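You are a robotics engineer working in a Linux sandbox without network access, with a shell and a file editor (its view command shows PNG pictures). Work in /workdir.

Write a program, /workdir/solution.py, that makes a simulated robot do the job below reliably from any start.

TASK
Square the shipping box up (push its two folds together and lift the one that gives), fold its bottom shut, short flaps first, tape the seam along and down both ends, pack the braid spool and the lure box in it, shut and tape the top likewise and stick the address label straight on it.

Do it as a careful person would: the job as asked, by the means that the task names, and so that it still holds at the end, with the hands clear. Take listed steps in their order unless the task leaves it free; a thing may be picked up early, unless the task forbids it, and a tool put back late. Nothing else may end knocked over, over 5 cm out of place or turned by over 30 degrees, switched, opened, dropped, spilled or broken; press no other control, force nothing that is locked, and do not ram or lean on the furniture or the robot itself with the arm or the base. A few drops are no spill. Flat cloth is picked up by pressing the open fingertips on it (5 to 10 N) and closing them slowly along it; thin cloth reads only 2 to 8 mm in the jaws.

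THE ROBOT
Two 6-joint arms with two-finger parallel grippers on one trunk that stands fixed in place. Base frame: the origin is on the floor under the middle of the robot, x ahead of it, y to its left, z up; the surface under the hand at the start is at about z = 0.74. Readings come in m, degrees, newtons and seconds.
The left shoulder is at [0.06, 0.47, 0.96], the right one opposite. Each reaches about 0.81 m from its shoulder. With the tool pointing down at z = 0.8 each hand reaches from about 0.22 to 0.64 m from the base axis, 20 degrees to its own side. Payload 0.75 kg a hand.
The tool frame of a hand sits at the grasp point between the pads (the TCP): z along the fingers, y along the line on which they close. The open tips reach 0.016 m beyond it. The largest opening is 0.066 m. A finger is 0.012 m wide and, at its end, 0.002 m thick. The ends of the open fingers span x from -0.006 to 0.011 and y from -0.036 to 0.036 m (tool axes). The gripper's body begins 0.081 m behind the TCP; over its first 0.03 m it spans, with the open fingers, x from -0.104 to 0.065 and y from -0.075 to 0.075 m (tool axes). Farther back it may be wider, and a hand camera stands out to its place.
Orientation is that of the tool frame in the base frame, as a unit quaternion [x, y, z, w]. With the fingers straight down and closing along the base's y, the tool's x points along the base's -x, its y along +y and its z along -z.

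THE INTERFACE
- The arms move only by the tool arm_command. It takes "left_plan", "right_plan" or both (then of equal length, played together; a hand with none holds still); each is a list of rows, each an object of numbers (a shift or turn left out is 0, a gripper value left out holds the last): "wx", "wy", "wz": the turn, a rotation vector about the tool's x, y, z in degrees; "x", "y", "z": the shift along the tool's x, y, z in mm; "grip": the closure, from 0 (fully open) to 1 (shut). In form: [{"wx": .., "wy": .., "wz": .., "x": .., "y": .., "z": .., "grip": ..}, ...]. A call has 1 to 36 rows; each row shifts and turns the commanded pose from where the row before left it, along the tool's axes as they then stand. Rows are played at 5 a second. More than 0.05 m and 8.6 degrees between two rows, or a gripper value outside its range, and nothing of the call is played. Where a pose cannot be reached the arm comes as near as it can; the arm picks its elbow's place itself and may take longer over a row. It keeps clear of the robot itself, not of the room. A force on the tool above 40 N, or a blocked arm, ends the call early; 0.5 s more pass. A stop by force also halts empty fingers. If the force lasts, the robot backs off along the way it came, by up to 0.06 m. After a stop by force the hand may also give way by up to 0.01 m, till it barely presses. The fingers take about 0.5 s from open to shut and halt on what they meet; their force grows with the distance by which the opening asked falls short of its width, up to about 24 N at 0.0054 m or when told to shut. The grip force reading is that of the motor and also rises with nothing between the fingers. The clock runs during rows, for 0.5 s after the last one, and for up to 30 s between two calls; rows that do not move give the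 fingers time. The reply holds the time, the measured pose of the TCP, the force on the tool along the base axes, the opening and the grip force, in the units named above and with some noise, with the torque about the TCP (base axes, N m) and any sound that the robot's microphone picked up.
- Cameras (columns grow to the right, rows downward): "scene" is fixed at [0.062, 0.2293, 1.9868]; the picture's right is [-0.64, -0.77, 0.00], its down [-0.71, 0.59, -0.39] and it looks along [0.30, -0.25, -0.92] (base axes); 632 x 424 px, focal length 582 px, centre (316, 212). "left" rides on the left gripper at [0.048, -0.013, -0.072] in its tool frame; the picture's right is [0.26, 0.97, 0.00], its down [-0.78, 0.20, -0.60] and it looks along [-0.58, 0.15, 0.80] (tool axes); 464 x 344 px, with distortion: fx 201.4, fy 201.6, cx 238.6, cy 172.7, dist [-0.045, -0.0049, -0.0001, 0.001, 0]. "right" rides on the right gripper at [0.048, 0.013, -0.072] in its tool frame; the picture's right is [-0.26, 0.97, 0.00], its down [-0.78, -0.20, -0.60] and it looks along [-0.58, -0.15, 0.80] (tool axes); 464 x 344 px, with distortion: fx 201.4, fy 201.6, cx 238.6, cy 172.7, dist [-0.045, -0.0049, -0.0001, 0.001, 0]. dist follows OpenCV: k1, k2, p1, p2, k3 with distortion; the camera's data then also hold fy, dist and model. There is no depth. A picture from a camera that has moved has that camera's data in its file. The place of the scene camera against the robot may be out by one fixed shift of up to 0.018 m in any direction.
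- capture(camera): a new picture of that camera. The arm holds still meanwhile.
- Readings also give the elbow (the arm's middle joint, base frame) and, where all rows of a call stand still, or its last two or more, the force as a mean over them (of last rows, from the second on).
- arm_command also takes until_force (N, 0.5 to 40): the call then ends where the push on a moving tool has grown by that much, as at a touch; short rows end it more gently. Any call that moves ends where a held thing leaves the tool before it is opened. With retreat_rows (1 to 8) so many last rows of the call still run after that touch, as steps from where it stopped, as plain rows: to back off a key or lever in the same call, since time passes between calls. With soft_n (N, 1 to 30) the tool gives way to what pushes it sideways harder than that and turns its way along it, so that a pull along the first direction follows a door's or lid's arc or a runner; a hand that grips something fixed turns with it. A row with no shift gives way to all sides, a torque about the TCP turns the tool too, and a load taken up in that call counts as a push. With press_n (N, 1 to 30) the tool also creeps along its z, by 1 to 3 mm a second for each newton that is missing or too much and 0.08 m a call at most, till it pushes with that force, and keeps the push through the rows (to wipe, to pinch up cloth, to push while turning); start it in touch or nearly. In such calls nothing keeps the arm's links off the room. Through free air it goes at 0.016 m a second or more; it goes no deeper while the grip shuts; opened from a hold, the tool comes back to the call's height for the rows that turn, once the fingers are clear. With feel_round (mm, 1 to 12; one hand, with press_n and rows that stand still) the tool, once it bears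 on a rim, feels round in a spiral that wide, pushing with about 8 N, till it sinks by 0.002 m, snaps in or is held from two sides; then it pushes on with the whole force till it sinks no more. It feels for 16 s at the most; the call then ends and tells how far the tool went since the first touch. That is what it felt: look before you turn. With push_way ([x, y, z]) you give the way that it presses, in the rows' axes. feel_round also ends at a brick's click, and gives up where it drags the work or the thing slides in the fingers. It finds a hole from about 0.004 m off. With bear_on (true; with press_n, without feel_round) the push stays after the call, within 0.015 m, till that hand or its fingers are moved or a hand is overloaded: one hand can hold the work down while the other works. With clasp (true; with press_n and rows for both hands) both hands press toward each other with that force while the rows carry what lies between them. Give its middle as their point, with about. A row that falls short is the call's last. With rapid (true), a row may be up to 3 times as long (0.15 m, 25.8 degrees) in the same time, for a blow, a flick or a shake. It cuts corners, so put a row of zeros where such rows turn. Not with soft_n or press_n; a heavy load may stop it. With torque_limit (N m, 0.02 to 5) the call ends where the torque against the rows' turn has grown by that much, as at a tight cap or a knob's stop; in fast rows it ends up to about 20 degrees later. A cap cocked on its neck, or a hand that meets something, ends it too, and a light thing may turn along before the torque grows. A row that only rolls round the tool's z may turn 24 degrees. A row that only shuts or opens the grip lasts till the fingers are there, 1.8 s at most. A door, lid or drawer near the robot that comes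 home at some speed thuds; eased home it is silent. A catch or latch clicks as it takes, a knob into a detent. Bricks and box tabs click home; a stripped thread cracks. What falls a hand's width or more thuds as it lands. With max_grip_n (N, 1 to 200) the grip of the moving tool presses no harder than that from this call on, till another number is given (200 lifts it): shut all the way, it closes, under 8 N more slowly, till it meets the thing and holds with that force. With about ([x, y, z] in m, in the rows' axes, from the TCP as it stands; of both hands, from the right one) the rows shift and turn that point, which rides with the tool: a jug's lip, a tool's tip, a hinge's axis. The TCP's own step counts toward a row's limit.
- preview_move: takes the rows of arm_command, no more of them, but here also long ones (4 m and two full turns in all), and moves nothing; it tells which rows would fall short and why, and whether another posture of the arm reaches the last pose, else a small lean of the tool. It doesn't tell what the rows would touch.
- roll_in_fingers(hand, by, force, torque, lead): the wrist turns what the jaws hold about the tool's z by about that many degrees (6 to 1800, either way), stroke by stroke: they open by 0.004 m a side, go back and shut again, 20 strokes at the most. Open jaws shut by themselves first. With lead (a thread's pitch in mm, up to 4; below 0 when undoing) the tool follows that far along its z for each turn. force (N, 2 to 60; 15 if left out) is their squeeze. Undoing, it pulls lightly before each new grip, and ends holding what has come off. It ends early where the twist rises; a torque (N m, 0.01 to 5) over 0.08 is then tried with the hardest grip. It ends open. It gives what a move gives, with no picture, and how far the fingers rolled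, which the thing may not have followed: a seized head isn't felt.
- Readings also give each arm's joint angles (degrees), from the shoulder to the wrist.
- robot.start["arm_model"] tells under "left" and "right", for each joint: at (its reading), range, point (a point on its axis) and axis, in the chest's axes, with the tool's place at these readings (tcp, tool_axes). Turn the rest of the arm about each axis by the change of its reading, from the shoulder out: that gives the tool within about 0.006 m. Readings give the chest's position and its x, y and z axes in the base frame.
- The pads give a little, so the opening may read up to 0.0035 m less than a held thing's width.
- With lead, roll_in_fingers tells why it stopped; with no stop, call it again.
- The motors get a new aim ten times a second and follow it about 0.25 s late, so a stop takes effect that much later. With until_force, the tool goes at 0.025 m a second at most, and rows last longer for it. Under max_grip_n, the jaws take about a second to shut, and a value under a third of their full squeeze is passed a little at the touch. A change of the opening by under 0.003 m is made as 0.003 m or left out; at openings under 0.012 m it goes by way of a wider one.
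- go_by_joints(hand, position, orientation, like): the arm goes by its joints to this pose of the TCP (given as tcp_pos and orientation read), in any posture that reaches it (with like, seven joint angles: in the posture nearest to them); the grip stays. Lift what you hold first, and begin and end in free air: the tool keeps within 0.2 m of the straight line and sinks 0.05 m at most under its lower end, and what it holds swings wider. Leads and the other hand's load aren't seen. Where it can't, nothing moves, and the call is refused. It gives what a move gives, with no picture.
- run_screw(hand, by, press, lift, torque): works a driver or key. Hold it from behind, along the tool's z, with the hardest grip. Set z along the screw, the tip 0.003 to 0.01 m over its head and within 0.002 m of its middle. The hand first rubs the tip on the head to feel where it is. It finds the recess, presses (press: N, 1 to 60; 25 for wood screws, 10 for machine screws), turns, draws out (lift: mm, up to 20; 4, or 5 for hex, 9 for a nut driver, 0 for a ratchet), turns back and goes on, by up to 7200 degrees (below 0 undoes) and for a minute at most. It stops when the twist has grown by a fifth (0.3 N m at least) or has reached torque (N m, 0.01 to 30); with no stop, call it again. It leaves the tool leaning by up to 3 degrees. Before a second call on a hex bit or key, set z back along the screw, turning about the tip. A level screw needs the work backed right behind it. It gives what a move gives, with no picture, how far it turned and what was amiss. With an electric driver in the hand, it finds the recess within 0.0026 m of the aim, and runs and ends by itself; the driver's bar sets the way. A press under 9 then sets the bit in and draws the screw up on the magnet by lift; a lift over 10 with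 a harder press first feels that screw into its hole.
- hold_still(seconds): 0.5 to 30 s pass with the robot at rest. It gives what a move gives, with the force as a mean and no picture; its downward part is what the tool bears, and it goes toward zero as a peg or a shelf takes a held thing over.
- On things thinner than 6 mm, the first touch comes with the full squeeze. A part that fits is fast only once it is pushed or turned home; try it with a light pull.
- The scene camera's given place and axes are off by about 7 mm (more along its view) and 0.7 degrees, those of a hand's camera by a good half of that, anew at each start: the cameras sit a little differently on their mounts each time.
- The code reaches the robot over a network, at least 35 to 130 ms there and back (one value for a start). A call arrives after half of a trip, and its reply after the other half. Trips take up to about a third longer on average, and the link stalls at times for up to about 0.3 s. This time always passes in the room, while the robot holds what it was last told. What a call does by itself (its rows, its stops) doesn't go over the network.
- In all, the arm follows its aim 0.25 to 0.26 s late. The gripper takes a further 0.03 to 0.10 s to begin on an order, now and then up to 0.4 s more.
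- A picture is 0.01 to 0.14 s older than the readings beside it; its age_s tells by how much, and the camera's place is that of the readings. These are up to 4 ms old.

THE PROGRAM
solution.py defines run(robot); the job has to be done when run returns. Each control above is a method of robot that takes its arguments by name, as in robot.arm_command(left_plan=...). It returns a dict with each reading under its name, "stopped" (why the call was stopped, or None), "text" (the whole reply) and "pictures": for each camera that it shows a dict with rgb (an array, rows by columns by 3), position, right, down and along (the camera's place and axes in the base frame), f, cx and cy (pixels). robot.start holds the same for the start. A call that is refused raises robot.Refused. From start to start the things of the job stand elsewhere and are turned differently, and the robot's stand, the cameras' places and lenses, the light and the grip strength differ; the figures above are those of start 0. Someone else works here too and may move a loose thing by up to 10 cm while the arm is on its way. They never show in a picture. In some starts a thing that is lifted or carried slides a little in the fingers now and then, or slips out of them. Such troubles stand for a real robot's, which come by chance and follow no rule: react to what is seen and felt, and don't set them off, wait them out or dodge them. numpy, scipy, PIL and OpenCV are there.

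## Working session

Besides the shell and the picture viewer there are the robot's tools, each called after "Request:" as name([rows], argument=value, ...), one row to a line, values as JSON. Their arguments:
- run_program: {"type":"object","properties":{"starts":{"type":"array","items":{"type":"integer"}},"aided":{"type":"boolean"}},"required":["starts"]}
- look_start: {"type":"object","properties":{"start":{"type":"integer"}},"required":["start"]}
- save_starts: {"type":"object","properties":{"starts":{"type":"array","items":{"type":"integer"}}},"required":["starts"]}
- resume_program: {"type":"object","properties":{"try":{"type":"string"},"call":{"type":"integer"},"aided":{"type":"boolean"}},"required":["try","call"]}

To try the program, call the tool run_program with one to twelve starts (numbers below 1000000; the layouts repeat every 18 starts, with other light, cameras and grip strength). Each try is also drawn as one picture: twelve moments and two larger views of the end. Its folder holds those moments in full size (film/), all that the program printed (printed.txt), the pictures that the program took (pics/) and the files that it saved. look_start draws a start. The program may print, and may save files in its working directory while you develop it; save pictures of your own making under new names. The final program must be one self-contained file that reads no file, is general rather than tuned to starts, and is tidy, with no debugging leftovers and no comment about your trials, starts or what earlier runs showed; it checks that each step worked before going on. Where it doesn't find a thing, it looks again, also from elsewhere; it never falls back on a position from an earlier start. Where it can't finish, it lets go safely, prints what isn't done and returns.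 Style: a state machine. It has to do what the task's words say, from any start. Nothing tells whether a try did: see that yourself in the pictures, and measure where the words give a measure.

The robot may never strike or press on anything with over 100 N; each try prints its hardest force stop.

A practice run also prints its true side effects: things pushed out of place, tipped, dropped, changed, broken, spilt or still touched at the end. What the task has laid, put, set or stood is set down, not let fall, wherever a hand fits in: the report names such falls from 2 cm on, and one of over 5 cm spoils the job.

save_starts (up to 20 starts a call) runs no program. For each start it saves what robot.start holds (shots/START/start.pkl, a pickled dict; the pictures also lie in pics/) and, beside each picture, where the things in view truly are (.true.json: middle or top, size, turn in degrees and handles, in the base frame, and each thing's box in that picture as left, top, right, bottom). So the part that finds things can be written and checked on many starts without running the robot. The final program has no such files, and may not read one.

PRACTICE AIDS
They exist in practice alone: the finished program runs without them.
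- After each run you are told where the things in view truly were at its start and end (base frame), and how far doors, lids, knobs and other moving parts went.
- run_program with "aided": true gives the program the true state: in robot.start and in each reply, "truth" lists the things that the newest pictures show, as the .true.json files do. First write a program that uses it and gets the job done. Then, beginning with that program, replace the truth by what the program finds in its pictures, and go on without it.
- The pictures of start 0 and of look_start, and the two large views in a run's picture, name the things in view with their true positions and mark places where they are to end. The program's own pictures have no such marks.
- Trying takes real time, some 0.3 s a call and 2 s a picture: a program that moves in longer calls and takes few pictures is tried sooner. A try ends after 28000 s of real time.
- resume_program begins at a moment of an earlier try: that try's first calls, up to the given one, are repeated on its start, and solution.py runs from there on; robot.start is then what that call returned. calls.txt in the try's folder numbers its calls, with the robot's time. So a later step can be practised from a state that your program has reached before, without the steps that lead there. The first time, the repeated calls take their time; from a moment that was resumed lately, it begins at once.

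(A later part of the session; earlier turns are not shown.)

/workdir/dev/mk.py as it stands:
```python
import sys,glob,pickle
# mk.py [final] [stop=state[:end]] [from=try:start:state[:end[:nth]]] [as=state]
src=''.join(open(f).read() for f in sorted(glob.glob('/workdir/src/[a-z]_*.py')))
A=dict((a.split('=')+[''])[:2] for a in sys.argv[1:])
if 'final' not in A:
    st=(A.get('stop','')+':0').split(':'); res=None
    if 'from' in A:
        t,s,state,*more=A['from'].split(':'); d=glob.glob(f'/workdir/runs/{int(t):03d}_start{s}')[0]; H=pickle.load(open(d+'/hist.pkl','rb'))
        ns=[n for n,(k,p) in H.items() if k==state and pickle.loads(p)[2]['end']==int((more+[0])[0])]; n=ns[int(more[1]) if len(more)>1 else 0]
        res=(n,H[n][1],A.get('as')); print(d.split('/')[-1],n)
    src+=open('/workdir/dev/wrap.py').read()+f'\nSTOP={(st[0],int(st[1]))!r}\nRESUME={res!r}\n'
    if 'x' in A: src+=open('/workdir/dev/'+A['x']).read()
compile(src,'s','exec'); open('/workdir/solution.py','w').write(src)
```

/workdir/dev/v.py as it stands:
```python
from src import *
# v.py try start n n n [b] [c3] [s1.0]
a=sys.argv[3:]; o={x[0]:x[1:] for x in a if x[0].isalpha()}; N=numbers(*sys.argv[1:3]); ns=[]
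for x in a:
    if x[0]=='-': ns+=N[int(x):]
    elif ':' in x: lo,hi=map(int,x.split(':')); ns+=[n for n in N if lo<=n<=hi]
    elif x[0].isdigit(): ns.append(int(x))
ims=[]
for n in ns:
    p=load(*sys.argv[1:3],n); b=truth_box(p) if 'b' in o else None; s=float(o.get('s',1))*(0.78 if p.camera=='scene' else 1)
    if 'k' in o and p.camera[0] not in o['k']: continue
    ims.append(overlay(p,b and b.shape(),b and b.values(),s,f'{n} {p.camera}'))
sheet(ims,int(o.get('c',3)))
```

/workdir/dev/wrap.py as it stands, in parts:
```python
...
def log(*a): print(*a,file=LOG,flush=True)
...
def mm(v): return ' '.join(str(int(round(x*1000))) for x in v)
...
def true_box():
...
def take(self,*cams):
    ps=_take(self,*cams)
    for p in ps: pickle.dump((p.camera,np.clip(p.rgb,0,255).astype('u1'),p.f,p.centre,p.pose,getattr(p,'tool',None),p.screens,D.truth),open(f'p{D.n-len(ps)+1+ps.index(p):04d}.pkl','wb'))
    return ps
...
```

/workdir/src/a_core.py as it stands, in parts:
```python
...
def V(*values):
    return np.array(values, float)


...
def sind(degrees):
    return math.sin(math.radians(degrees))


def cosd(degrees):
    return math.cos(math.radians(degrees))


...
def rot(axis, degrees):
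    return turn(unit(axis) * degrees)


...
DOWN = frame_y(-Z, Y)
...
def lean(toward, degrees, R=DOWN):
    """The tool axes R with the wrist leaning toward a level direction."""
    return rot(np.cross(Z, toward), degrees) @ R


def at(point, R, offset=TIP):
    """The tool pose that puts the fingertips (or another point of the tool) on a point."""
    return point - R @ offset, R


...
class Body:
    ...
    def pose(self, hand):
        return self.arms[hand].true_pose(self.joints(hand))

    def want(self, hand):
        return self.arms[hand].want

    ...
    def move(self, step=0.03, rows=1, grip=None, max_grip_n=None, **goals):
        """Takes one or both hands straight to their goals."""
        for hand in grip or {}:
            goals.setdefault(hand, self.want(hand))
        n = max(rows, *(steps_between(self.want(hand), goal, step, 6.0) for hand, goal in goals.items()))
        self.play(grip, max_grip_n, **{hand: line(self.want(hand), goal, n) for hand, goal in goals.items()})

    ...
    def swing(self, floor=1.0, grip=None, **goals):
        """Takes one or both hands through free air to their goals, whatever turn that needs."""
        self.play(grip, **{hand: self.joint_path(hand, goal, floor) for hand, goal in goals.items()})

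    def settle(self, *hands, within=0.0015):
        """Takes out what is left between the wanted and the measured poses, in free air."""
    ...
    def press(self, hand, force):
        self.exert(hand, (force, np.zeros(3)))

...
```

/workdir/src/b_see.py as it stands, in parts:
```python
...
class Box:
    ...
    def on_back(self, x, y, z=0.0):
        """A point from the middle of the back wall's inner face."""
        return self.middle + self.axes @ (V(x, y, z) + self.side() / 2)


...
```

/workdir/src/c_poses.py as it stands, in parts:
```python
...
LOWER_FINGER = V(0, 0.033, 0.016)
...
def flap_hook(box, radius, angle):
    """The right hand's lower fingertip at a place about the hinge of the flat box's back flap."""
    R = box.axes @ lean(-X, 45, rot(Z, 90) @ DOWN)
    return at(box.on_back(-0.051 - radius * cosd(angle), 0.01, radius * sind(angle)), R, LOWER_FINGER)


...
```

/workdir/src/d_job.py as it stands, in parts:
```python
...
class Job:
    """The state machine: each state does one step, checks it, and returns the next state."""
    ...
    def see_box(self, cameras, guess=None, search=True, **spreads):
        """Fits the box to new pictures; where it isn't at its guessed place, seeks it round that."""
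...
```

Request:
run_program(starts=[0,6,1], aided=true)

```text
start 0: the program ran to its end; ended at 209 s after 114 calls; force stops 0; side effects: order carton left is still touched; picture: runs/069_start0/film.png
truly, at the start (base frame, m): shipping box middle [0.4, -0.09, 0.742], turned -90.0 degrees; braid spool middle [0.358, 0.067, 0.76], turned -87.0 degrees; shipping box inside top [0.355, -0.09, 0.828], turned -90.0 degrees; lure box middle [0.29, 0.14, 0.757], turned -87.0 degrees; address label middle [0.52, 0.14, 0.815], turned -90.0 degrees; shipping box front bottom flap middle [0.306, -0.09, 0.742], turned to 0.0 degrees (shut 90.0, open 0.0); shipping box left bottom flap middle [0.31, -0.055, 0.749], turned to 0.0 degrees (shut 90.0, open 0.0); shipping box back bottom flap middle [0.306, -0.26, 0.752], turned to 0.0 degrees (shut 90.0, open 0.0); shipping box left wall middle [0.4, -0.055, 0.749], turned to 2.0 degrees (shut 90.0, open 0.0); shipping box back wall middle [0.4, -0.26, 0.752], turned to 178.0 degrees (shut 90.0, open 0.0); shipping box front top flap middle [0.494, -0.09, 0.742], turned to 0.0 degrees (shut 90.0, open 0.0); shipping box left top flap middle [0.49, -0.055, 0.749], turned to 0.0 degrees (shut 90.0, open 0.0); shipping box back top flap middle [0.494, -0.26, 0.752], turned to 0.0 degrees (shut 90.0, open 0.0); label feeder middle [0.546, 0.14, 0.777], turned -90.0 degrees; red tape gun middle [0.414, -0.491, 0.769], turned 10.0 degrees; leaflet middle [0.734, -0.175, 0.873], turned -90.0 degrees
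truly, at the end (base frame, m): braid spool middle [0.358, 0.067, 0.76], turned -87.0 degrees; shipping box inside top [0.44, -0.076, 0.828], turned -82.0 degrees; lure box middle [0.29, 0.14, 0.757], turned -87.0 degrees; address label middle [0.52, 0.14, 0.815], turned -90.0 degrees; shipping box left wall middle [0.48, -0.035, 0.749], turned to 2.0 degrees (shut 90.0, open 0.0); shipping box front bottom flap middle [0.392, -0.083, 0.742], turned to 0.1 degrees (shut 90.0, open 0.0); shipping box left bottom flap middle [0.391, -0.048, 0.749], turned to 0.0 degrees (shut 90.0, open 0.0); shipping box back bottom flap middle [0.417, -0.251, 0.763], turned to -15.0 degrees (shut 90.0, open 0.0); shipping box right bottom flap middle [0.424, -0.286, 0.745], turned to -0.1 degrees (shut 90.0, open 0.0); shipping box left top flap middle [0.569, -0.023, 0.749], turned to 0.0 degrees (shut 90.0, open 0.0); shipping box front top flap middle [0.578, -0.057, 0.742], turned to 0.0 degrees (shut 90.0, open 0.0); shipping box back wall middle [0.508, -0.238, 0.752], turned to 178.0 degrees (shut 90.0, open 0.0); shipping box back top flap middle [0.601, -0.226, 0.753], turned to -1.7 degrees (shut 90.0, open 0.0); label feeder middle [0.546, 0.14, 0.777], turned -90.0 degrees; red tape gun middle [0.414, -0.491, 0.769], turned 10.0 degrees; leaflet middle [0.745, -0.17, 0.873], turned -88.0 degrees
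truly, parts that move: shipping box front bottom flap turns from 90 (shut) to 0 (open) degrees: 0 at the start, 0 to 0.1 on the way, 0.1 at the end; shipping box left bottom flap turns from 90 (shut) to 0 (open) degrees: 0 at the start, 0 to 0 on the way, 0 at the end; shipping box back bottom flap turns from 90 (shut) to 0 (open) degrees: 0 at the start, -39.8 to 0.4 on the way, -15 at the end; shipping box left wall turns from 90 (shut) to 0 (open) degrees: 2 at the start, 2 to 2 on the way, 2 at the end; shipping box back wall turns from 90 (shut) to 0 (open) degrees: 178 at the start, 178 to 178 on the way, 178 at the end; shipping box front top flap turns from 90 (shut) to 0 (open) degrees: 0 at the start, 0 to 0 on the way, 0 at the end; shipping box left top flap turns from 90 (shut) to 0 (open) degrees: 0 at the start, 0 to 0 on the way, 0 at the end; shipping box back top flap turns from 90 (shut) to 0 (open) degrees: 0 at the start, -1.7 to 0 on the way, -1.7 at the end

start 6: the program ran to its end; ended at 303 s after 147 calls; force stops 0; side effects: none; picture: runs/069_start6/film.png
truly, at the start (base frame, m): shipping box middle [0.329, -0.102, 0.742], turned -75.0 degrees; braid spool middle [0.303, 0.188, 0.76], turned 84.0 degrees; shipping box inside top [0.286, -0.114, 0.828], turned -75.0 degrees; lure box middle [0.405, 0.12, 0.757], turned -109.0 degrees; address label middle [0.552, 0.164, 0.815], turned -93.0 degrees; label feeder middle [0.578, 0.163, 0.777], turned -93.0 degrees; shipping box left top flap middle [0.407, -0.045, 0.749], turned to 0.0 degrees (shut 90.0, open 0.0); shipping box left wall middle [0.32, -0.069, 0.749], turned to 2.0 degrees (shut 90.0, open 0.0); shipping box front top flap middle [0.42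, -0.078, 0.742], turned to 0.0 degrees (shut 90.0, open 0.0); shipping box left bottom flap middle [0.233, -0.092, 0.749], turned to 0.0 degrees (shut 90.0, open 0.0); shipping box front bottom flap middle [0.239, -0.127, 0.742], turned to 0.0 degrees (shut 90.0, open 0.0); shipping box back bottom flap middle [0.283, -0.291, 0.752], turned to 0.0 degrees (shut 90.0, open 0.0); shipping box back wall middle [0.374, -0.266, 0.752], turned to 178.0 degrees (shut 90.0, open 0.0); black crank grip middle [0.43, 0.485, 0.766], turned -90.0 degrees; shipping box back top flap middle [0.464, -0.242, 0.752], turned to 0.0 degrees (shut 90.0, open 0.0); gold cap nut middle [0.5, 0.5, 0.757], turned -90.0 degrees
truly, at the end (base frame, m): shipping box middle [0.442, -0.047, 0.876], turned 144.0 degrees; braid spool middle [0.303, 0.188, 0.76], turned 84.0 degrees; shipping box inside top [0.391, -0.117, 0.921], turned 144.0 degrees; lure box middle [0.405, 0.12, 0.757], turned -109.0 degrees; address label middle [0.552, 0.164, 0.815], turned -93.0 degrees; black crank grip middle [0.43, 0.485, 0.766], turned -90.0 degrees; shipping box back bottom flap middle [0.324, -0.202, 0.965], turned to -29.7 degrees (shut 90.0, open 0.0); red tape gun middle [0.428, -0.533, 0.769], turned -1.0 degrees; gold cap nut middle [0.5, 0.5, 0.757], turned -90.0 degrees; shipping box back wall middle [0.336, -0.184, 0.876], turned to 91.4 degrees (shut 90.0, open 0.0); shipping box left bottom flap middle [0.487, -0.188, 0.966], turned to 0.0 degrees (shut 90.0, open 0.0); parts board middle [0.505, 0.585, 0.751], turned -90.0 degrees; crank arm middle [0.573, 0.51, 0.772], turned 180.0 degrees; shipping box left wall middle [0.487, -0.188, 0.876], turned to 88.6 degrees (shut 90.0, open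 0.0)
truly, parts that move: shipping box left top flap turns from 90 (shut) to 0 (open) degrees: 0 at the start, -0.1 to 0 on the way, -0.1 at the end; shipping box left wall turns from 90 (shut) to 0 (open) degrees: 2 at the start, 2 to 135 on the way, 88.6 at the end; shipping box front top flap turns from 90 (shut) to 0 (open) degrees: 0 at the start, 0 to 3.6 on the way, 1.5 at the end; shipping box left bottom flap turns from 90 (shut) to 0 (open) degrees: 0 at the start, 0 to 0 on the way, 0 at the end; shipping box front bottom flap turns from 90 (shut) to 0 (open) degrees: 0 at the start, -11 to 0.2 on the way, -1.3 at the end; shipping box back bottom flap turns from 90 (shut) to 0 (open) degrees: 0 at the start, -49.9 to 0.4 on the way, -29.7 at the end; shipping box back wall turns from 90 (shut) to 0 (open) degrees: 178 at the start, 45 to 178 on the way, 91.4 at the end; shipping box back top flap turns from 90 (shut) to 0 (open) degrees: 0 at the start, -1.8 to 0 on the way, -0.9 at the end

start 1: the program ran to its end; ended at 275 s after 131 calls; force stops 0; side effects: none; picture: runs/069_start1/film.png
truly, at the start (base frame, m): shipping box middle [0.384, -0.011, 0.742], turned -107.0 degrees; braid spool middle [0.436, 0.177, 0.76], turned -137.0 degrees; lure box middle [0.342, 0.328, 0.757], turned 112.0 degrees; address label middle [0.551, 0.245, 0.815], turned -115.0 degrees; shipping box front bottom flap middle [0.294, 0.016, 0.742], turned to 0.0 degrees (shut 90.0, open 0.0); shipping box back bottom flap middle [0.245, -0.147, 0.752], turned to 0.0 degrees (shut 90.0, open 0.0); shipping box left bottom flap middle [0.307, 0.049, 0.749], turned to 0.0 degrees (shut 90.0, open 0.0); shipping box back wall middle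 [0.335, -0.174, 0.752], turned to 178.0 degrees (shut 90.0, open 0.0); shipping box left wall middle [0.394, 0.023, 0.749], turned to 2.0 degrees (shut 90.0, open 0.0); shipping box front top flap middle [0.474, -0.037, 0.742], turned to 0.0 degrees (shut 90.0, open 0.0); shipping box back top flap middle [0.425, -0.2, 0.752], turned to 0.0 degrees (shut 90.0, open 0.0); shipping box left top flap middle [0.48, -0.003, 0.749], turned to 0.0 degrees (shut 90.0, open 0.0); label feeder middle [0.575, 0.234, 0.777], turned -115.0 degrees; black crank grip middle [0.43, 0.585, 0.766], turned -90.0 degrees; gold cap nut middle [0.5, 0.6, 0.757], turned -90.0 degrees; red tape gun middle [0.45, -0.395, 0.769], turned 24.0 degrees
truly, at the end (base frame, m): shipping box middle [0.436, -0.035, 0.876], turned 143.0 degrees; braid spool middle [0.436, 0.177, 0.76], turned -137.0 degrees; shipping box inside top [0.384, -0.104, 0.921], turned 143.0 degrees; lure box middle [0.342, 0.328, 0.757], turned 112.0 degrees; address label middle [0.551, 0.245, 0.815], turned -115.0 degrees; shipping box back bottom flap middle [0.327, -0.196, 0.965], turned to -29.7 degrees (shut 90.0, open 0.0); black crank grip middle [0.43, 0.585, 0.766], turned -90.0 degrees; red tape gun middle [0.45, -0.395, 0.769], turned 24.0 degrees; shipping box back wall middle [0.34, -0.179, 0.876], turned to 87.0 degrees (shut 90.0, open 0.0); gold cap nut middle [0.5, 0.6, 0.757], turned -90.0 degrees; shipping box left bottom flap middle [0.486, -0.18, 0.966], turned to 0.0 degrees (shut 90.0, open 0.0); flanged drag sleeve middle [0.43, 0.67, 0.759], turned -90.0 degrees; label feeder middle [0.575, 0.234, 0.777], turned -115.0 degrees; shipping box left wall middle [0.486, -0.18, 0.876], turned to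 93.0 degrees (shut 90.0, open 0.0); crank arm middle [0.573, 0.61, 0.772], turned -180.0 degrees
truly, parts that move: shipping box front bottom flap turns from 90 (shut) to 0 (open) degrees: 0 at the start, -9.8 to 0.1 on the way, -0.9 at the end; shipping box back bottom flap turns from 90 (shut) to 0 (open) degrees: 0 at the start, -50.1 to 0.4 on the way, -29.7 at the end; shipping box left bottom flap turns from 90 (shut) to 0 (open) degrees: 0 at the start, 0 to 0 on the way, 0 at the end; shipping box back wall turns from 90 (shut) to 0 (open) degrees: 178 at the start, 45 to 178 on the way, 87 at the end; shipping box left wall turns from 90 (shut) to 0 (open) degrees: 2 at the start, 2 to 135 on the way, 93 at the end; shipping box front top flap turns from 90 (shut) to 0 (open) degrees: 0 at the start, 0 to 3.4 on the way, 1.6 at the end; shipping box back top flap turns from 90 (shut) to 0 (open) degrees: 0 at the start, -1.8 to 0 on the way, -1.1 at the end; shipping box left top flap turns from 90 (shut) to 0 (open) degrees: 0 at the start, -0.1 to 0 on the way, -0.1 at the end
```

```bash
cd /workdir; W=150 dev/L 69 0 hook_flap 34 | grep -v share; echo; W=170 dev/L 69 1 hook_flap | grep -v share | cut -c1-190;  grep '^==\|seen' runs/069_start6/log.txt | tail -12
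```

```text
== hook_flap end 0 at call 58 cpu 4
#59 t130 |l 422 -86 769 e 0 -4 7 F -7 2 16 w0.0 |r 321 -249 822 e 0 1 -3 F 2 2 2 w65.6 || 467 -172 747 yaw 91 up 0.00 c2 [0 0 0 ? 0 0 0 ?]
      seen 459 -171 747 yaw 91 up 0.00 c2 [0 0 0 0 0 0 0 0] ERR -7 0 0 [ 0.1  0.  -0.3] c0
#62 t132 |r 329 -245 778 e 1 3 0 F -6 -5 11 w65.3 || 467 -171 747 yaw 91 up 0.00 c2 [0 0 0 0 0 0 0 ?]
#63 t133 |r 327 -247 778 e 0 1 0 F 2 1 3 w65.3
#64 t134 |r 327 -247 778 e 0 1 0 F 1 4 -3 w65.5
#65 t136 |r 340 -246 780 e -1 2 1 F -4 -4 2 w65.8 || 467 -171 747 yaw 91 up 0.00 c2 [0 0 0 0 -0 0 0 ?]
#66 t143 |r 386 -246 843 e -1 1 -2 F -2 0 -5 w65.6 || 472 -169 747 yaw 92 up 0.00 c2 [0 0 0 0 0 0 0 ?]
#67 t144 |r 347 -249 870 e 0 -1 -3 F 2 4 -4 w65.6
#68 t145 |r 315 -249 845 e -1 0 -1 F 2 1 3 w65.6 || 472 -168 747 yaw 92 up 0.00 c2 [0 0 0 0 0 0 0 ?]
      seen 465 -169 747 yaw 92 up 0.00 c2 [0 0 4 0 0 0 0 0] ERR -7 0 0 [ 0.1  0.  -0.4] c0
== hook_flap end 0 at call 70 cpu 5
#71 t147 |l 425 -83 769 e 4 -1 7 F -5 0 15 w0.0 |r 327 -249 823 e -1 0 -2 F -3 -2 3 w65.6
      seen 464 -168 748 yaw 92 up 0.00 c2 [0 0 4 0 0 0 0 0] ERR -8 0 0 [ 0.1  0.  -0.5] c0
#74 t149 |r 335 -246 778 e 1 1 0 F -6 -3 11 w65.5 || 472 -168 747 yaw 92 up 0.00 c2 [0 0 0 ? 0 0 0 ?]
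#75 t150 |r 335 -246 779 e 1 1 0 F 2 5 -3 w65.5 || 473 -168 747 yaw 92 up 0.00 c2 [0 0 0 ? 0 0 0 ?]
#76 t151 |r 334 -248 778 e 0 -1 0 F 2 3 -5 w65.5
#77 t152 |r 347 -246 782 e -1 1 2 F -4 -2 3 w65.6
#78 t160 |r 391 -247 843 e -2 -1 -2 F -2 -1 -4 w65.6 || 476 -166 747 yaw 93 up 0.00 c2 [0 0 0 ? 0 0 0 ?]
#79 t161 |r 351 -249 871 e -3 -2 -2 F 4 4 -4 w65.6
#80 t162 |r 320 -250 845 e -2 -2 -2 F 1 1 2 w65.6
      seen 469 -166 748 yaw 93 up 0.00 c2 [0 0 5 0 0 0 0 0] ERR -7 0 0 [ 0.1  0.  -0.1] c0
== hook_flap end 0 at call 82 cpu 5
#83 t164 |l 428 -82 770 e 7 0 7 F -5 0 15 w0.0 |r 331 -250 821 e -3 -2 -4 F -2 -3 4 w65.6
      seen 469 -166 747 yaw 93 up 0.00 c2 [0 0 5 0 0 0 0 0] ERR -7 0 0 [ 0.1  0.  -0.3] c0
#86 t166 |r 338 -247 778 e -2 0 0 F -6 -4 10 w65.5
#87 t166 |r 338 -247 778 e -1 0 0 F -6 -4 8 w65.3
#88 t168 |r 339 -247 778 e 0 0 0 F -6 -3 7 w65.5
#89 t169 |r 346 -243 778 e -7 4 -1 F -9 -5 7 w65.1

== hook_flap end 0 at call 60 cpu 4
#61 t134 |l 423 -2 769 e 2 -3 7 F -6 2 18 w0.0 |r 321 -166 823 e 0 2 -2 F 1 1 2 w65.8 || 458 -90 747 yaw 91 up 0.00 c2 [0 0 0 ? 0 0 -0 ?]
      seen 459 -91 747 yaw 91 up 0.00 c2 [0 0 0 0 0 0 0 0] ERR 1 -1 0 [ 0.1  0.  -0.4] c0
#64 t136 |r 327 -166 778 e 0 2 0 F -2 -4 3 w65.8 || 458 -90 747 yaw 91 up 0.00 c2 [0 0 0 0 0 0 -0 ?]
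#65 t137 |r 328 -167 778 e 0 1 -1 F 1 2 2 w65.8
#66 t138 |r 327 -169 777 e -1 -1 -1 F 1 3 -4 w65.8
#67 t140 |r 340 -164 781 e -1 3 2 F -4 -4 2 w66.0 || 459 -90 747 yaw 91 up 0.00 c2 [0 0 0 0 0 0 -0 ?]
#68 t147 |r 385 -166 843 e -2 1 -2 F -1 -2 -4 w65.8 || 464 -89 747 yaw 92 up 0.00 c2 [0 0 0 -0 0 0 -0 ?]
#69 t148 |r 347 -168 871 e 0 0 -2 F 3 6 -5 w65.8
#70 t150 |r 314 -167 845 e -1 0 -1 F 1 1 4 w65.8
      seen 465 -89 747 yaw 92 up 0.00 c2 [0 0 1 0 0 0 0 0] ERR 2 -1 0 [ 0.1  0.  -0.2] c0
== hook_flap end 0 at call 72 cpu 5
#73 t151 |l 427 -2 769 e 5 -2 7 F -4 0 17 w0.0 |r 327 -169 823 e -2 0 -2 F -0 1 2 w65.8
      seen 465 -89 747 yaw 92 up 0.00 c2 [0 0 1 0 0 0 0 0] ERR 2 -1 0 [ 0.1  0.  -0.2] c0
#76 t153 |r 335 -167 777 e 0 2 -1 F -2 -5 3 w65.8 || 463 -89 747 yaw 92 up 0.00 c2 [0 0 0 ? 0 0 -0 ?]
#77 t154 |r 335 -170 778 e 0 -1 -1 F -1 -1 -4 w65.8 || 464 -89 747 yaw 92 up 0.00 c2 [0 0 0 ? 0 0 -0 ?]
#78 t156 |r 347 -167 781 e -2 2 2 F -4 -5 2 w66.0
#79 t163 |r 393 -168 843 e -1 -1 -1 F -2 -2 -4 w65.8 || 473 -83 747 yaw 95 up 0.00 c2 [0 0 -5 ? 0 0 -0 ?]
#80 t165 |r 354 -170 871 e -1 -2 -2 F 3 5 -3 w65.8
#81 t166 |r 323 -170 846 e 0 0 0 F 1 1 4 w65.8
      seen 476 -84 747 yaw 95 up 0.00 c2 [0 0 -2 0 0 0 0 0] ERR 2 -1 0 [ 0.1  0.  -0.2] c0
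== hook_flap end 0 at call 83 cpu 5
#84 t167 |l 433 2 769 e 11 1 7 F -2 0 15 w0.0 |r 342 -172 825 e -1 -1 0 F -0 2 3 w65.8 || 474 -83 747 yaw 95 up 0.00 c2 [0 0 -5 -0 0 0 -0 ?]
      seen 475 -84 748 yaw 95 up 0.00 c2 [0 0 -2 0 0 0 0 0] ERR 2 -1 1 [ 0.1  0.  -0.2] c0
#87 t170 |r 349 -169 779 e -1 1 0 F -3 -4 4 w65.8
#88 t170 |r 351 -170 780 e 1 0 1 F -2 -4 4 w65.8
#89 t172 |r 350 -171 778 e 0 -1 -1 F -3 -4 2 w65.8
#90 t173 |r 362 -169 780 e -1 0 0 F -5 -6 5 w65.6
#91 t180 |r 399 -166 836 e -9 -1 -9 F -6 -2 -6 w66.0 || 486 -76 747 yaw 99 up 0.00 c2 [0 0 -40 -0 0 0 -2 ?]
#92 t182 |r 368 -170 871 e -1 -2 -2 F 5 4 -4 w65.8 || 486 -76 747 yaw 99 up 0.00 c2 [0 0 -15 -0 0 0 -2 ?]
#93 t183 |r 336 -172 846 e -2 -1 -1 F 1 0 3 w65.8
      seen 487 -77 748 yaw 98 up 0.00 c2 [0 0 -16 0 0 0 0 0] ERR 1 -1 1 [ 0.1  0.  -0.7] c0
== hook_flap end 0 at call 95 cpu 5
#96 t184 |l 440 7 769 e 18 6 7 F -2 1 15 w0.0 |r 359 -173 824 e -2 -1 -1 F -2 -3 4 w65.8
      seen 487 -76 749 yaw 99 up 0.00 c2 [0 0 -16 0 0 0 0 0] ERR 1 0 1 [ 0.1  0.  -0.6] c0
#99 t186 |r 366 -170 786 e -1 0 0 F -2 -3 4 w65.8
#100 t189 |r 390 -167 785 e 0 0 -1 F -4 -4 4 w65.8
#101 t196 |r 423 -161 829 e -10 0 -9 F -8 -4 -4 w66.0 || 490 -74 747 yaw 100 up 0.00 c2 [0 0 -46 -0 0 0 -2 ?]
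#102 t197 |r 385 -169 872 e -2 -2 -3 F 4 5 -4 w65.8 || 490 -74 747 yaw 100 up 0.00 c2 [0 0 -19 -0 0 0 -2 ?]
#103 t198 |r 354 -174 846 e -1 -2 -2 F 1 0 3 w65.8
      seen 491 -74 749 yaw 100 up 0.00 c2 [0 0 -18 0 0 0 0 0] ERR 1 -1 1 [ 0.1  0.  -0.5] c0
== pinch_flap end 0 at call 105 cpu 6
#106 t199 |r 361 -175 814 e -2 -3 -2 F -0 -1 3 w65.8
#107 t201 |r 391 -169 788 e -1 -1 0 F -4 -4 3 w65.8
#108 t203 |r 396 -167 795 e 5 0 6 F -4 -5 12 w4.4 || 490 -73 747 yaw 100 up 0.00 c2 [0 0 -35 -0 0 0 -2 ?]
#109 t208 |r 406 -164 808 e -1 0 0 F 2 2 1 w2.6 || 489 -74 747 yaw 100 up 0.00 c2 [0 0 -50 -0 0 0 -1 ?]
== lift_blank end 0 at call 109 cpu 6
#110 t209 |l 422 32 815 e 0 2 -7 F 5 -5 -4 w0.0 || 486 -70 747 yaw 100 up 0.00 c2 [0 0 -50 -0 0 0 -1 ?]
#111 t212 |l 373 100 1120 e 2 -1 -3 F -0 -1 -4 w46.6 || 486 -71 747 yaw 100 up 0.00 c2 [0 0 -50 -0 0 0 -1 ?]
#112 t220 |r 316 -86 1042 e -2 -2 -4 F 7 7 1 w2.4 || 386 -50 923 yaw 11 up -0.97 c3 [0 0 -36 -0 0 -0 -1 ?]
#113 t221 |r 317 -86 1043 e -1 -1 -2 F 2 0 -3 w2.4 || 388 -51 925 yaw 10 up -0.97 c3 [0 0 -36 -0 0 -0 -1 ?]
#114 t222 |r 317 -85 1043 e -1 -1 -2 F -2 -3 -3 w2.4 || 388 -50 926 yaw 9 up -0.97 c3 [0 0 -36 -0 0 -0 -1 ?]
== take_front_flap end 0 at call 114 cpu 6
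#115 t224
      seen 390 -53 925 yaw 9 up -0.98 c1 [0 0 -38 0 0 0 0 0] ERR 2 -3 0 [ 0.7  1.  -0.1] c-1
#118 t229 |l 381 15 1087 e 1 3 -5 F 1 -1 3 w46.6 || 388 -50 926 yaw 9 up -0.97 c3 [0 0 -36 -0 0 -0 -1 0]
#119 t230 |l 376 11 1081 e -4 -1 -11 F 2 -2 1 w46.6
#120 t231 |l 380 16 1079 e 0 3 -13 F -5 6 -3 w46.6
#121 t232 |l 391 -21 1038 e 0 -2 4 F -8 8 -5 w46.6
#122 t234 |l 396 -18 1035 e 5 0 2 F 3 -1 1 w2.6 || 389 -54 925 yaw 9 up -0.97 c2 [-1 0 -36 -0 0 -0 -1 0]
== open_box end 0 at call 122 cpu 6
#123 t242 |l 343 -17 1010 e 31 18 -6 F 7 -6 -1 w2.4 |r 389 -223 1032 e -31 23 10 F -8 -2 -3 w2.4 || 394 -114 906 yaw 8 up -0.99 c70 [-6 0 -34 -0 0 -0 -1 0]
#124 t244 |l 320 -31 1015 e 8 3 -1 F -5 12 -1 w2.6 |r 416 -243 1025 e -4 4 3 F -7 -1 -1 w2.6 || 396 -127 904 yaw 7 up -1.00 c88 [-9 0 -30 -0 0 -0 -1 0]
#125 t251 |l 260 -74 1015 e 17 7 -1 F -4 17 -0 w3.1 |r 487 -204 1024 e -2 -4 2 F -10 -7 -3 w3.1 || 400 -131 902 yaw 10 up -0.99 c135 [-6 0 -30 -0 0 -0 -1 0]
#126 t260 || 399 -131 903 yaw 11 up -0.99 c135 [-5 0 -30 -0 0 -0 -1 0]
#127 t267 |l 386 15 992 e 3 0 5 F 9 -11 6 w2.9 |r 332 -217 997 e 1 0 4 F 0 -1 6 w2.4 || 387 -110 879 yaw -35 up -1.00 c93 [-10 0 -28 -0 3 -0 -1 0]
#128 t269 |l 386 15 990 e 3 0 4 F 8 -8 3 w39.8 |r 330 -216 995 e 0 1 2 F 1 0 2 w39.6 || 388 -107 876 yaw -37 up -1.00 c93 [-1 0 -30 -0 2 -0 -1 0]
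#129 t270 |l 390 42 1037 e -4 12 -18 F 4 -4 -0 w39.8 |r 313 -243 1058 e -1 -2 1 F 1 0 -5 w39.6
== check_square end 0 at call 129 cpu 6
#130 t275 |l 304 420 1054 e 4 0 4 F 4 -2 2 w39.8 |r 299 -521 1081 e -1 -1 1 F 0 0 -3 w39.6 || 389 -107 876 yaw -37 up -1.00 c93 [? 0 -30 ? ? ? ? ?]
      seen 391 -110 876 yaw -37 up -1.00 c93 [0 1 -29 2 0 0 0 0] ERR 3 -4 0 [ 0.  0. -0.] c0
      seen 490 -169 748 yaw 98 up 0.00 c2 [0 0 -12 0 0 0 0 0] ERR 0 1 1 [0.1 0.  0.2] c0
      seen 495 -165 748 yaw 99 up 0.00 c2 [0 0 -17 0 0 0 0 0] ERR -1 2 1 [0.1 0.  0.6] c0
== hook_flap end 0 at call 109 cpu 6
      seen 495 -165 748 yaw 99 up 0.00 c2 [0 0 -17 0 0 0 0 0] ERR 0 2 1 [0.1 0.  0.6] c0
      seen 495 -165 748 yaw 99 up 0.00 c2 [0 0 -18 0 0 0 0 0] ERR -1 2 1 [0.1 0.  0.6] c0
== pinch_flap end 0 at call 121 cpu 6
== lift_blank end 0 at call 125 cpu 6
== take_front_flap end 0 at call 130 cpu 6
      seen 384 -51 928 yaw 10 up -0.97 c3 [0 0 -31 0 0 0 0 0] ERR -2 2 1 [ 0.2 -0.   0.2] c-0
== open_box end 0 at call 138 cpu 6
== check_square end 0 at call 145 cpu 6
      seen 388 -114 876 yaw -36 up -1.00 c89 [-2 3 -26 0 0 0 0 0] ERR -1 2 0 [ 0.   0.  -0.2] c0
```

```bash
cd /workdir; cat > dev/x.py <<'E'
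def hk(box,x,z,ln=45): return at(box.on_back(-0.051+x,0.01,z),box.axes@lean(-X,ln,rot(Z,90)@DOWN),LOWER_FINGER)
def rel(self,tag):
    t=true_box(); p,R=self.body.pose('right'); d=t.axes.T@(p+R@LOWER_FINGER-t.on_back(-0.051,0.01,0))-V(0.0015,0,0)*0
    log('   >>',tag,(d*1000).round(1),'flaps',t.flaps[:4],'box',mm(t.middle))
def exp(self):
    body=self.body; body.press('left',-8*Z)
    body.swing(0.8,{'right':0},left=body.want('left'),right=flap_hook(self.box,0.108,22))
    for z in (-0.006,-0.004,-0.002,0.002):
        box=self.see_box(['right','scene'],place=0.004,yaw=1)
        body.move(0.008,right=hk(box,-0.093,z)); body.settle('right',within=0.0007)
        for x in (-0.086,-0.083,-0.080,-0.077):
            body.move(0.002,right=hk(box,x,z)); rel(self,(x,z))
        self.eyes.take('right')
        for dz in (0.004,0.008,0.012):
            body.move(0.002,right=hk(box,-0.077,z+dz)); rel(self,('up',dz))
        self.eyes.take('right')
        body.move(0.004,right=hk(box,-0.085,z+0.004)); body.move(right=flap_hook(self.box,0.108,22))
Job.exp=exp
E
sed -i 's/if RESUME:\n        restore/XX/' dev/wrap.py; python3 dev/mk.py from=69:1:hook_flap as=exp x=x.py
```

```text
069_start1 60
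```

Request:
resume_program(try="069_start1", call=60, aided=true)

```text
start 1: the program ran to its end; ended at 191 s after 64 calls; force stops 0; side effects: order carton left is still touched; picture: runs/070_start1/film.png
truly, at the start (base frame, m): shipping box middle [0.384, -0.011, 0.742], turned -107.0 degrees; braid spool middle [0.436, 0.177, 0.76], turned -137.0 degrees; lure box middle [0.342, 0.328, 0.757], turned 112.0 degrees; address label middle [0.551, 0.245, 0.815], turned -115.0 degrees; shipping box front bottom flap middle [0.294, 0.016, 0.742], turned to 0.0 degrees (shut 90.0, open 0.0); shipping box back bottom flap middle [0.245, -0.147, 0.752], turned to 0.0 degrees (shut 90.0, open 0.0); shipping box left bottom flap middle [0.307, 0.049, 0.749], turned to 0.0 degrees (shut 90.0, open 0.0); shipping box back wall middle [0.335, -0.174, 0.752], turned to 178.0 degrees (shut 90.0, open 0.0); shipping box left wall middle [0.394, 0.023, 0.749], turned to 2.0 degrees (shut 90.0, open 0.0); shipping box front top flap middle [0.474, -0.037, 0.742], turned to 0.0 degrees (shut 90.0, open 0.0); shipping box back top flap middle [0.425, -0.2, 0.752], turned to 0.0 degrees (shut 90.0, open 0.0); shipping box left top flap middle [0.48, -0.003, 0.749], turned to 0.0 degrees (shut 90.0, open 0.0); label feeder middle [0.575, 0.234, 0.777], turned -115.0 degrees; black crank grip middle [0.43, 0.585, 0.766], turned -90.0 degrees; gold cap nut middle [0.5, 0.6, 0.757], turned -90.0 degrees; red tape gun middle [0.45, -0.395, 0.769], turned 24.0 degrees
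truly, at the end (base frame, m): shipping box middle [0.461, -0.003, 0.742], turned -88.0 degrees; braid spool middle [0.436, 0.177, 0.76], turned -137.0 degrees; shipping box inside top [0.416, -0.005, 0.828], turned -88.0 degrees; lure box middle [0.342, 0.328, 0.757], turned 112.0 degrees; address label middle [0.551, 0.245, 0.815], turned -115.0 degrees; shipping box left wall middle [0.459, 0.032, 0.749], turned to 2.0 degrees (shut 90.0, open 0.0); shipping box front bottom flap middle [0.367, -0.007, 0.742], turned to 0.1 degrees (shut 90.0, open 0.0); shipping box left bottom flap middle [0.369, 0.028, 0.749], turned to 0.0 degrees (shut 90.0, open 0.0); shipping box back bottom flap middle [0.374, -0.177, 0.752], turned to -0.6 degrees (shut 90.0, open 0.0); shipping box right bottom flap middle [0.379, -0.212, 0.745], turned to -0.1 degrees (shut 90.0, open 0.0); shipping box left top flap middle [0.549, 0.036, 0.749], turned to 0.0 degrees (shut 90.0, open 0.0); shipping box front top flap middle [0.555, 0.001, 0.742], turned to 0.0 degrees (shut 90.0, open 0.0); shipping box back wall middle [0.468, -0.173, 0.752], turned to 178.0 degrees (shut 90.0, open 0.0); shipping box back top flap middle [0.562, -0.169, 0.752], turned to -0.0 degrees (shut 90.0, open 0.0); red tape gun middle [0.45, -0.395, 0.769], turned 24.0 degrees; label feeder middle [0.575, 0.234, 0.777], turned -115.0 degrees
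truly, parts that move: shipping box front bottom flap turns from 90 (shut) to 0 (open) degrees: 0 at the start, 0 to 0.1 on the way, 0.1 at the end; shipping box back bottom flap turns from 90 (shut) to 0 (open) degrees: 0 at the start, -7.8 to 0 on the way, -0.6 at the end; shipping box left bottom flap turns from 90 (shut) to 0 (open) degrees: 0 at the start, 0 to 0 on the way, 0 at the end; shipping box back wall turns from 90 (shut) to 0 (open) degrees: 178 at the start, 178 to 178 on the way, 178 at the end; shipping box left wall turns from 90 (shut) to 0 (open) degrees: 2 at the start, 2 to 2 on the way, 2 at the end; shipping box front top flap turns from 90 (shut) to 0 (open) degrees: 0 at the start, 0 to 0 on the way, 0 at the end; shipping box back top flap turns from 90 (shut) to 0 (open) degrees: 0 at the start, 0 to 0 on the way, -0 at the end; shipping box left top flap turns from 90 (shut) to 0 (open) degrees: 0 at the start, 0 to 0 on the way, 0 at the end
```

```bash
cd /workdir; grep '>>\|seen\|!!' runs/070_start1/log.txt | cut -c1-130; cd dev; python3 v.py 70 1 0:999 kr c3 s1.1
```

```text
      seen 460 -91 747 yaw 91 up 0.00 c2 [0 0 0 0 0 0 0 0] ERR 2 -1 0 [ 0.1  0.  -0.4] c0
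   >> (-0.086, -0.006) [-85.5   2.7  -4.4] flaps [0.1 0.  0.  0. ] box 459 -90 747
   >> (-0.083, -0.006) [-82.4   3.4  -3.8] flaps [0.1 0.  0.  0. ] box 459 -90 747
   >> (-0.08, -0.006) [-80.5   2.8  -4.5] flaps [ 0.1  0.   0.  -0.1] box 459 -90 747
   >> (-0.077, -0.006) [-80.3   2.9  -4.8] flaps [ 0.1  0.   0.  -0.1] box 459 -90 747
   >> ('up', 0.004) [-80.1   3.1  -4. ] flaps [ 0.1  0.  -0.1 -0.1] box 459 -90 747
   >> ('up', 0.008) [-80.8   4.2  -1. ] flaps [ 0.1  0.  -2.  -0.1] box 460 -90 747
   >> ('up', 0.012) [-80.7   3.8   2.4] flaps [ 0.1  0.  -4.3 -0.1] box 460 -90 747
      seen 462 -90 747 yaw 91 up 0.00 c2 [0 0 0 0 0 0 0 0] ERR 2 -1 0 [ 0.1  0.  -0.8] c0
   >> (-0.086, -0.004) [-85.    3.1  -1.5] flaps [ 0.1  0.  -1.2 -0.1] box 460 -90 747
   >> (-0.083, -0.004) [-82.2   3.3  -1.2] flaps [ 0.1  0.  -1.2 -0.1] box 460 -90 747
   >> (-0.08, -0.004) [-81.3   3.1  -2.3] flaps [ 0.1  0.  -1.1 -0.1] box 460 -90 747
   >> (-0.077, -0.004) [-80.3   3.2  -3.5] flaps [ 0.1  0.  -0.9 -0.1] box 460 -90 747
   >> ('up', 0.004) [-80.1   1.6  -2.4] flaps [ 0.1  0.  -1.7 -0.1] box 461 -90 747
   >> ('up', 0.008) [-79.9   1.2   0.8] flaps [ 0.1  0.  -3.7 -0.1] box 461 -90 747
   >> ('up', 0.012) [-79.8   1.    4.6] flaps [ 0.1  0.  -6.3 -0.1] box 461 -90 747
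      seen 463 -90 747 yaw 91 up 0.00 c2 [0 0 0 0 0 0 0 0] ERR 2 -1 0 [ 0.1  0.  -0.6] c0
   >> (-0.086, -0.002) [-84.5   2.4  -1.4] flaps [ 0.1  0.  -1.3 -0.1] box 461 -90 747
   >> (-0.083, -0.002) [-81.9   2.2  -1.8] flaps [ 0.1  0.  -1.3 -0.1] box 461 -90 747
   >> (-0.08, -0.002) [-80.8   2.9  -1.9] flaps [ 0.1  0.  -1.2 -0.1] box 461 -90 747
   >> (-0.077, -0.002) [-79.8   2.9  -2.9] flaps [ 0.1  0.  -1.2 -0.1] box 461 -90 747
   >> ('up', 0.004) [-79.9   2.6  -0.4] flaps [ 0.1  0.  -2.9 -0.1] box 462 -90 747
   >> ('up', 0.008) [-79.8   2.6   2.5] flaps [ 0.1  0.  -4.9 -0.1] box 462 -90 747
   >> ('up', 0.012) [-80.2   1.5   6.7] flaps [ 0.1  0.  -7.1 -0.1] box 462 -89 747
      seen 464 -90 747 yaw 91 up 0.00 c2 [0 0 0 0 0 0 0 0] ERR 2 0 0 [ 0.1  0.  -0.4] c0
   >> (-0.086, 0.002) [-85.1   1.8   1.8] flaps [ 0.1  0.  -1.2 -0.1] box 462 -89 747
   >> (-0.083, 0.002) [-83.8   1.8   0.6] flaps [ 0.1  0.  -1.2 -0.1] box 462 -89 747
   >> (-0.08, 0.002) [-83.1   1.9   0.3] flaps [ 0.1  0.  -1.2 -0.1] box 462 -89 747
   >> (-0.077, 0.002) [-82.7   2.8  -0.3] flaps [ 0.1  0.  -1.3 -0.1] box 464 -89 747
   >> ('up', 0.004) [-82.5   2.5   2.6] flaps [ 0.1  0.  -3.2 -0.1] box 464 -88 747
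   >> ('up', 0.008) [-82.2   2.5   5.8] flaps [ 0.1  0.  -5.4 -0.1] box 464 -88 747
   >> ('up', 0.012) [-81.8   2.    9.7] flaps [ 0.1  0.  -7.8 -0.1] box 464 -88 747
```

```bash
cd /workdir; python3 - <<'E'
s=open('dev/x.py').read()
s=s[:s.index('def exp')]+'''def exp(self):
    body=self.body; body.press('left',-12*Z)
    body.swing(0.8,{'right':0},left=body.want('left'),right=flap_hook(self.box,0.108,22))
    box=self.see_box(['right','scene'],place=0.004,yaw=1)
    body.move(0.008,right=hk(box,-0.093,-0.005)); body.settle('right',within=0.001)
    body.move(0.003,right=hk(box,-0.076,-0.004)); rel(self,'in')
    for a in range(5,71,5):
        body.move(0.003,right=hk(box,-0.085*cosd(a)+0.009+0.00012*a,-0.004+0.085*sind(a))); rel(self,a)
    body.move(0.012, right=flap_hook(box, 0.115, 50)); rel(self,'off')
Job.exp=exp
'''
open('dev/x.py','w').write(s)
E
python3 dev/mk.py from=69:1:hook_flap as=exp x=x.py
```

```text
069_start1 60
```

Request:
resume_program(try="069_start1", call=60, aided=true)

```text
start 1: the program ran to its end; ended at 158 s after 22 calls; force stops 0; side effects: order carton left is still touched; picture: runs/071_start1/film.png
truly, at the start (base frame, m): shipping box middle [0.384, -0.011, 0.742], turned -107.0 degrees; braid spool middle [0.436, 0.177, 0.76], turned -137.0 degrees; lure box middle [0.342, 0.328, 0.757], turned 112.0 degrees; address label middle [0.551, 0.245, 0.815], turned -115.0 degrees; shipping box front bottom flap middle [0.294, 0.016, 0.742], turned to 0.0 degrees (shut 90.0, open 0.0); shipping box back bottom flap middle [0.245, -0.147, 0.752], turned to 0.0 degrees (shut 90.0, open 0.0); shipping box left bottom flap middle [0.307, 0.049, 0.749], turned to 0.0 degrees (shut 90.0, open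 0.0); shipping box back wall middle [0.335, -0.174, 0.752], turned to 178.0 degrees (shut 90.0, open 0.0); shipping box left wall middle [0.394, 0.023, 0.749], turned to 2.0 degrees (shut 90.0, open 0.0); shipping box front top flap middle [0.474, -0.037, 0.742], turned to 0.0 degrees (shut 90.0, open 0.0); shipping box back top flap middle [0.425, -0.2, 0.752], turned to 0.0 degrees (shut 90.0, open 0.0); shipping box left top flap middle [0.48, -0.003, 0.749], turned to 0.0 degrees (shut 90.0, open 0.0); label feeder middle [0.575, 0.234, 0.777], turned -115.0 degrees; black crank grip middle [0.43, 0.585, 0.766], turned -90.0 degrees; gold cap nut middle [0.5, 0.6, 0.757], turned -90.0 degrees; red tape gun middle [0.45, -0.395, 0.769], turned 24.0 degrees
truly, at the end (base frame, m): braid spool middle [0.436, 0.177, 0.76], turned -137.0 degrees; shipping box inside top [0.423, -0.001, 0.828], turned -83.0 degrees; lure box middle [0.342, 0.328, 0.757], turned 112.0 degrees; address label middle [0.551, 0.245, 0.815], turned -115.0 degrees; shipping box left wall middle [0.463, 0.039, 0.749], turned to 2.0 degrees (shut 90.0, open 0.0); shipping box front bottom flap middle [0.374, -0.007, 0.742], turned to 0.1 degrees (shut 90.0, open 0.0); shipping box left bottom flap middle [0.373, 0.028, 0.749], turned to 0.0 degrees (shut 90.0, open 0.0); shipping box back bottom flap middle [0.398, -0.175, 0.77], turned to -25.0 degrees (shut 90.0, open 0.0); shipping box left top flap middle [0.552, 0.05, 0.749], turned to 0.0 degrees (shut 90.0, open 0.0); shipping box front top flap middle [0.56, 0.016, 0.742], turned to 0.0 degrees (shut 90.0, open 0.0); shipping box right bottom flap middle [0.402, -0.21, 0.745], turned to -0.1 degrees (shut 90.0, open 0.0); shipping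 box back wall middle [0.487, -0.164, 0.752], turned to 178.0 degrees (shut 90.0, open 0.0); shipping box back top flap middle [0.581, -0.153, 0.752], turned to -0.0 degrees (shut 90.0, open 0.0); red tape gun middle [0.45, -0.395, 0.769], turned 24.0 degrees; label feeder middle [0.575, 0.234, 0.777], turned -115.0 degrees; leaflet middle [0.734, -0.075, 0.873], turned -90.0 degrees
truly, parts that move: shipping box front bottom flap turns from 90 (shut) to 0 (open) degrees: 0 at the start, 0 to 0.1 on the way, 0.1 at the end; shipping box back bottom flap turns from 90 (shut) to 0 (open) degrees: 0 at the start, -55.7 to 0 on the way, -25 at the end; shipping box left bottom flap turns from 90 (shut) to 0 (open) degrees: 0 at the start, 0 to 0 on the way, 0 at the end; shipping box back wall turns from 90 (shut) to 0 (open) degrees: 178 at the start, 178 to 178 on the way, 178 at the end; shipping box left wall turns from 90 (shut) to 0 (open) degrees: 2 at the start, 2 to 2 on the way, 2 at the end; shipping box front top flap turns from 90 (shut) to 0 (open) degrees: 0 at the start, 0 to 0 on the way, 0 at the end; shipping box back top flap turns from 90 (shut) to 0 (open) degrees: 0 at the start, 0 to 0 on the way, -0 at the end; shipping box left top flap turns from 90 (shut) to 0 (open) degrees: 0 at the start, 0 to 0 on the way, 0 at the end
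```

```bash
cd /workdir; grep -v cap runs/071_start1/log.txt | sed 's/||.*//' | cut -c1-130 | paste - - | cut -c1-170
```

```text
== exp end 0 at call 60 cpu 0	#61 t134 |l 423 -2 769 e 2 -3 7 F -5 0 20 w0.0 |r 320 -166 823 e 0 2 -2 F 1 2 4 w65.8 
      fit card share 1.00	      seen 459 -91 747 yaw 91 up 0.00 c2 [0 0 0 0 0 0 0 0] ERR 1 -1 0 [ 0.1  0.  -0.3] c0
#64 t136 |r 328 -165 779 e -1 2 -1 F -3 -4 3 w65.8 	#65 t137 |r 329 -166 779 e 0 2 -1 F 1 4 -3 w65.8
#66 t138 |r 327 -170 777 e -1 -2 -2 F 1 3 -4 w65.8	#67 t140 |r 341 -164 781 e -5 3 0 F -9 -6 7 w66.0 
   >> in [-80.2   3.2  -3.8] flaps [ 0.1  0.  -0.3 -0.1] box 458 -90 747	#68 t141 |r 341 -165 784 e -5 3 -4 F -3 0 -7 w66.0 
   >> 5 [-80.    2.3  -0.7] flaps [ 0.1  0.  -2.5 -0.1] box 458 -90 747	#69 t142 |r 342 -165 790 e -6 2 -5 F -3 1 -8 w66.0 
   >> 10 [-79.4   2.    5.8] flaps [ 0.1  0.  -6.8 -0.1] box 458 -90 747	#70 t143 |r 344 -165 797 e -6 2 -6 F -3 2 -9 w66.0 
   >> 15 [-79.2   2.9  11.9] flaps [  0.1   0.  -10.8  -0.1] box 459 -90 747	#71 t145 |r 346 -166 801 e -7 1 -8 F -2 2 -9 w66.0 
   >> 20 [-78.3   1.9  16.6] flaps [  0.1   0.  -14.   -0.1] box 460 -90 747	#72 t146 |r 349 -166 807 e -7 1 -9 F -2 0 -10 w66.0 
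   >> 25 [-77.3   2.3  22.7] flaps [  0.1   0.  -18.   -0.1] box 462 -89 747	#73 t147 |r 354 -166 813 e -7 1 -10 F -3 -1 -9 w66.0 
   >> 30 [-75.3   2.1  28.7] flaps [  0.1   0.  -22.2  -0.1] box 464 -88 747	#74 t148 |r 359 -167 820 e -6 0 -10 F -3 1 -10 w66.0 
   >> 35 [-73.3   1.7  35.1] flaps [  0.1   0.  -26.7  -0.1] box 466 -87 747	#75 t149 |r 363 -167 826 e -7 0 -10 F -4 0 -9 w66.0 
   >> 40 [-69.6   1.3  41.1] flaps [  0.1   0.  -30.9  -0.1] box 466 -86 747	#76 t150 |r 368 -166 831 e -7 1 -10 F -4 0 -10 w66.0 
   >> 45 [-66.6   1.5  46.4] flaps [  0.1   0.  -35.3  -0.1] box 468 -86 747	#77 t152 |r 374 -166 836 e -7 1 -9 F -4 -1 -10 w66.0 
   >> 50 [-63.2   1.6  51.8] flaps [  0.1   0.  -39.5  -0.1] box 469 -85 747	#78 t153 |r 381 -166 841 e -7 1 -9 F -4 1 -9 w66.0 
   >> 55 [-59.    1.6  56.7] flaps [  0.1   0.  -43.8  -0.1] box 471 -83 747	#79 t154 |r 387 -165 845 e -8 1 -9 F -4 -1 -8 w66.0 
   >> 60 [-55.6   1.6  60.9] flaps [  0.1   0.  -47.6  -0.1] box 473 -82 747	#80 t155 |r 394 -165 849 e -8 2 -9 F -4 -1 -8 w66.0 
   >> 65 [-51.8   1.9  64.6] flaps [  0.1   0.  -51.2  -0.1] box 475 -81 747	#81 t156 |r 402 -164 853 e -8 2 -7 F -6 -2 -5 w66.0 
   >> 70 [-46.9   1.3  68.5] flaps [  0.1   0.  -55.7  -0.1] box 477 -80 747	#82 t158 |r 347 -168 870 e 0 -1 -3 F 4 5 -3 w65.8 
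   >> off [-100.5    4.3   85.1] flaps [  0.1   0.  -25.   -0.1] box 477 -80 747	
```

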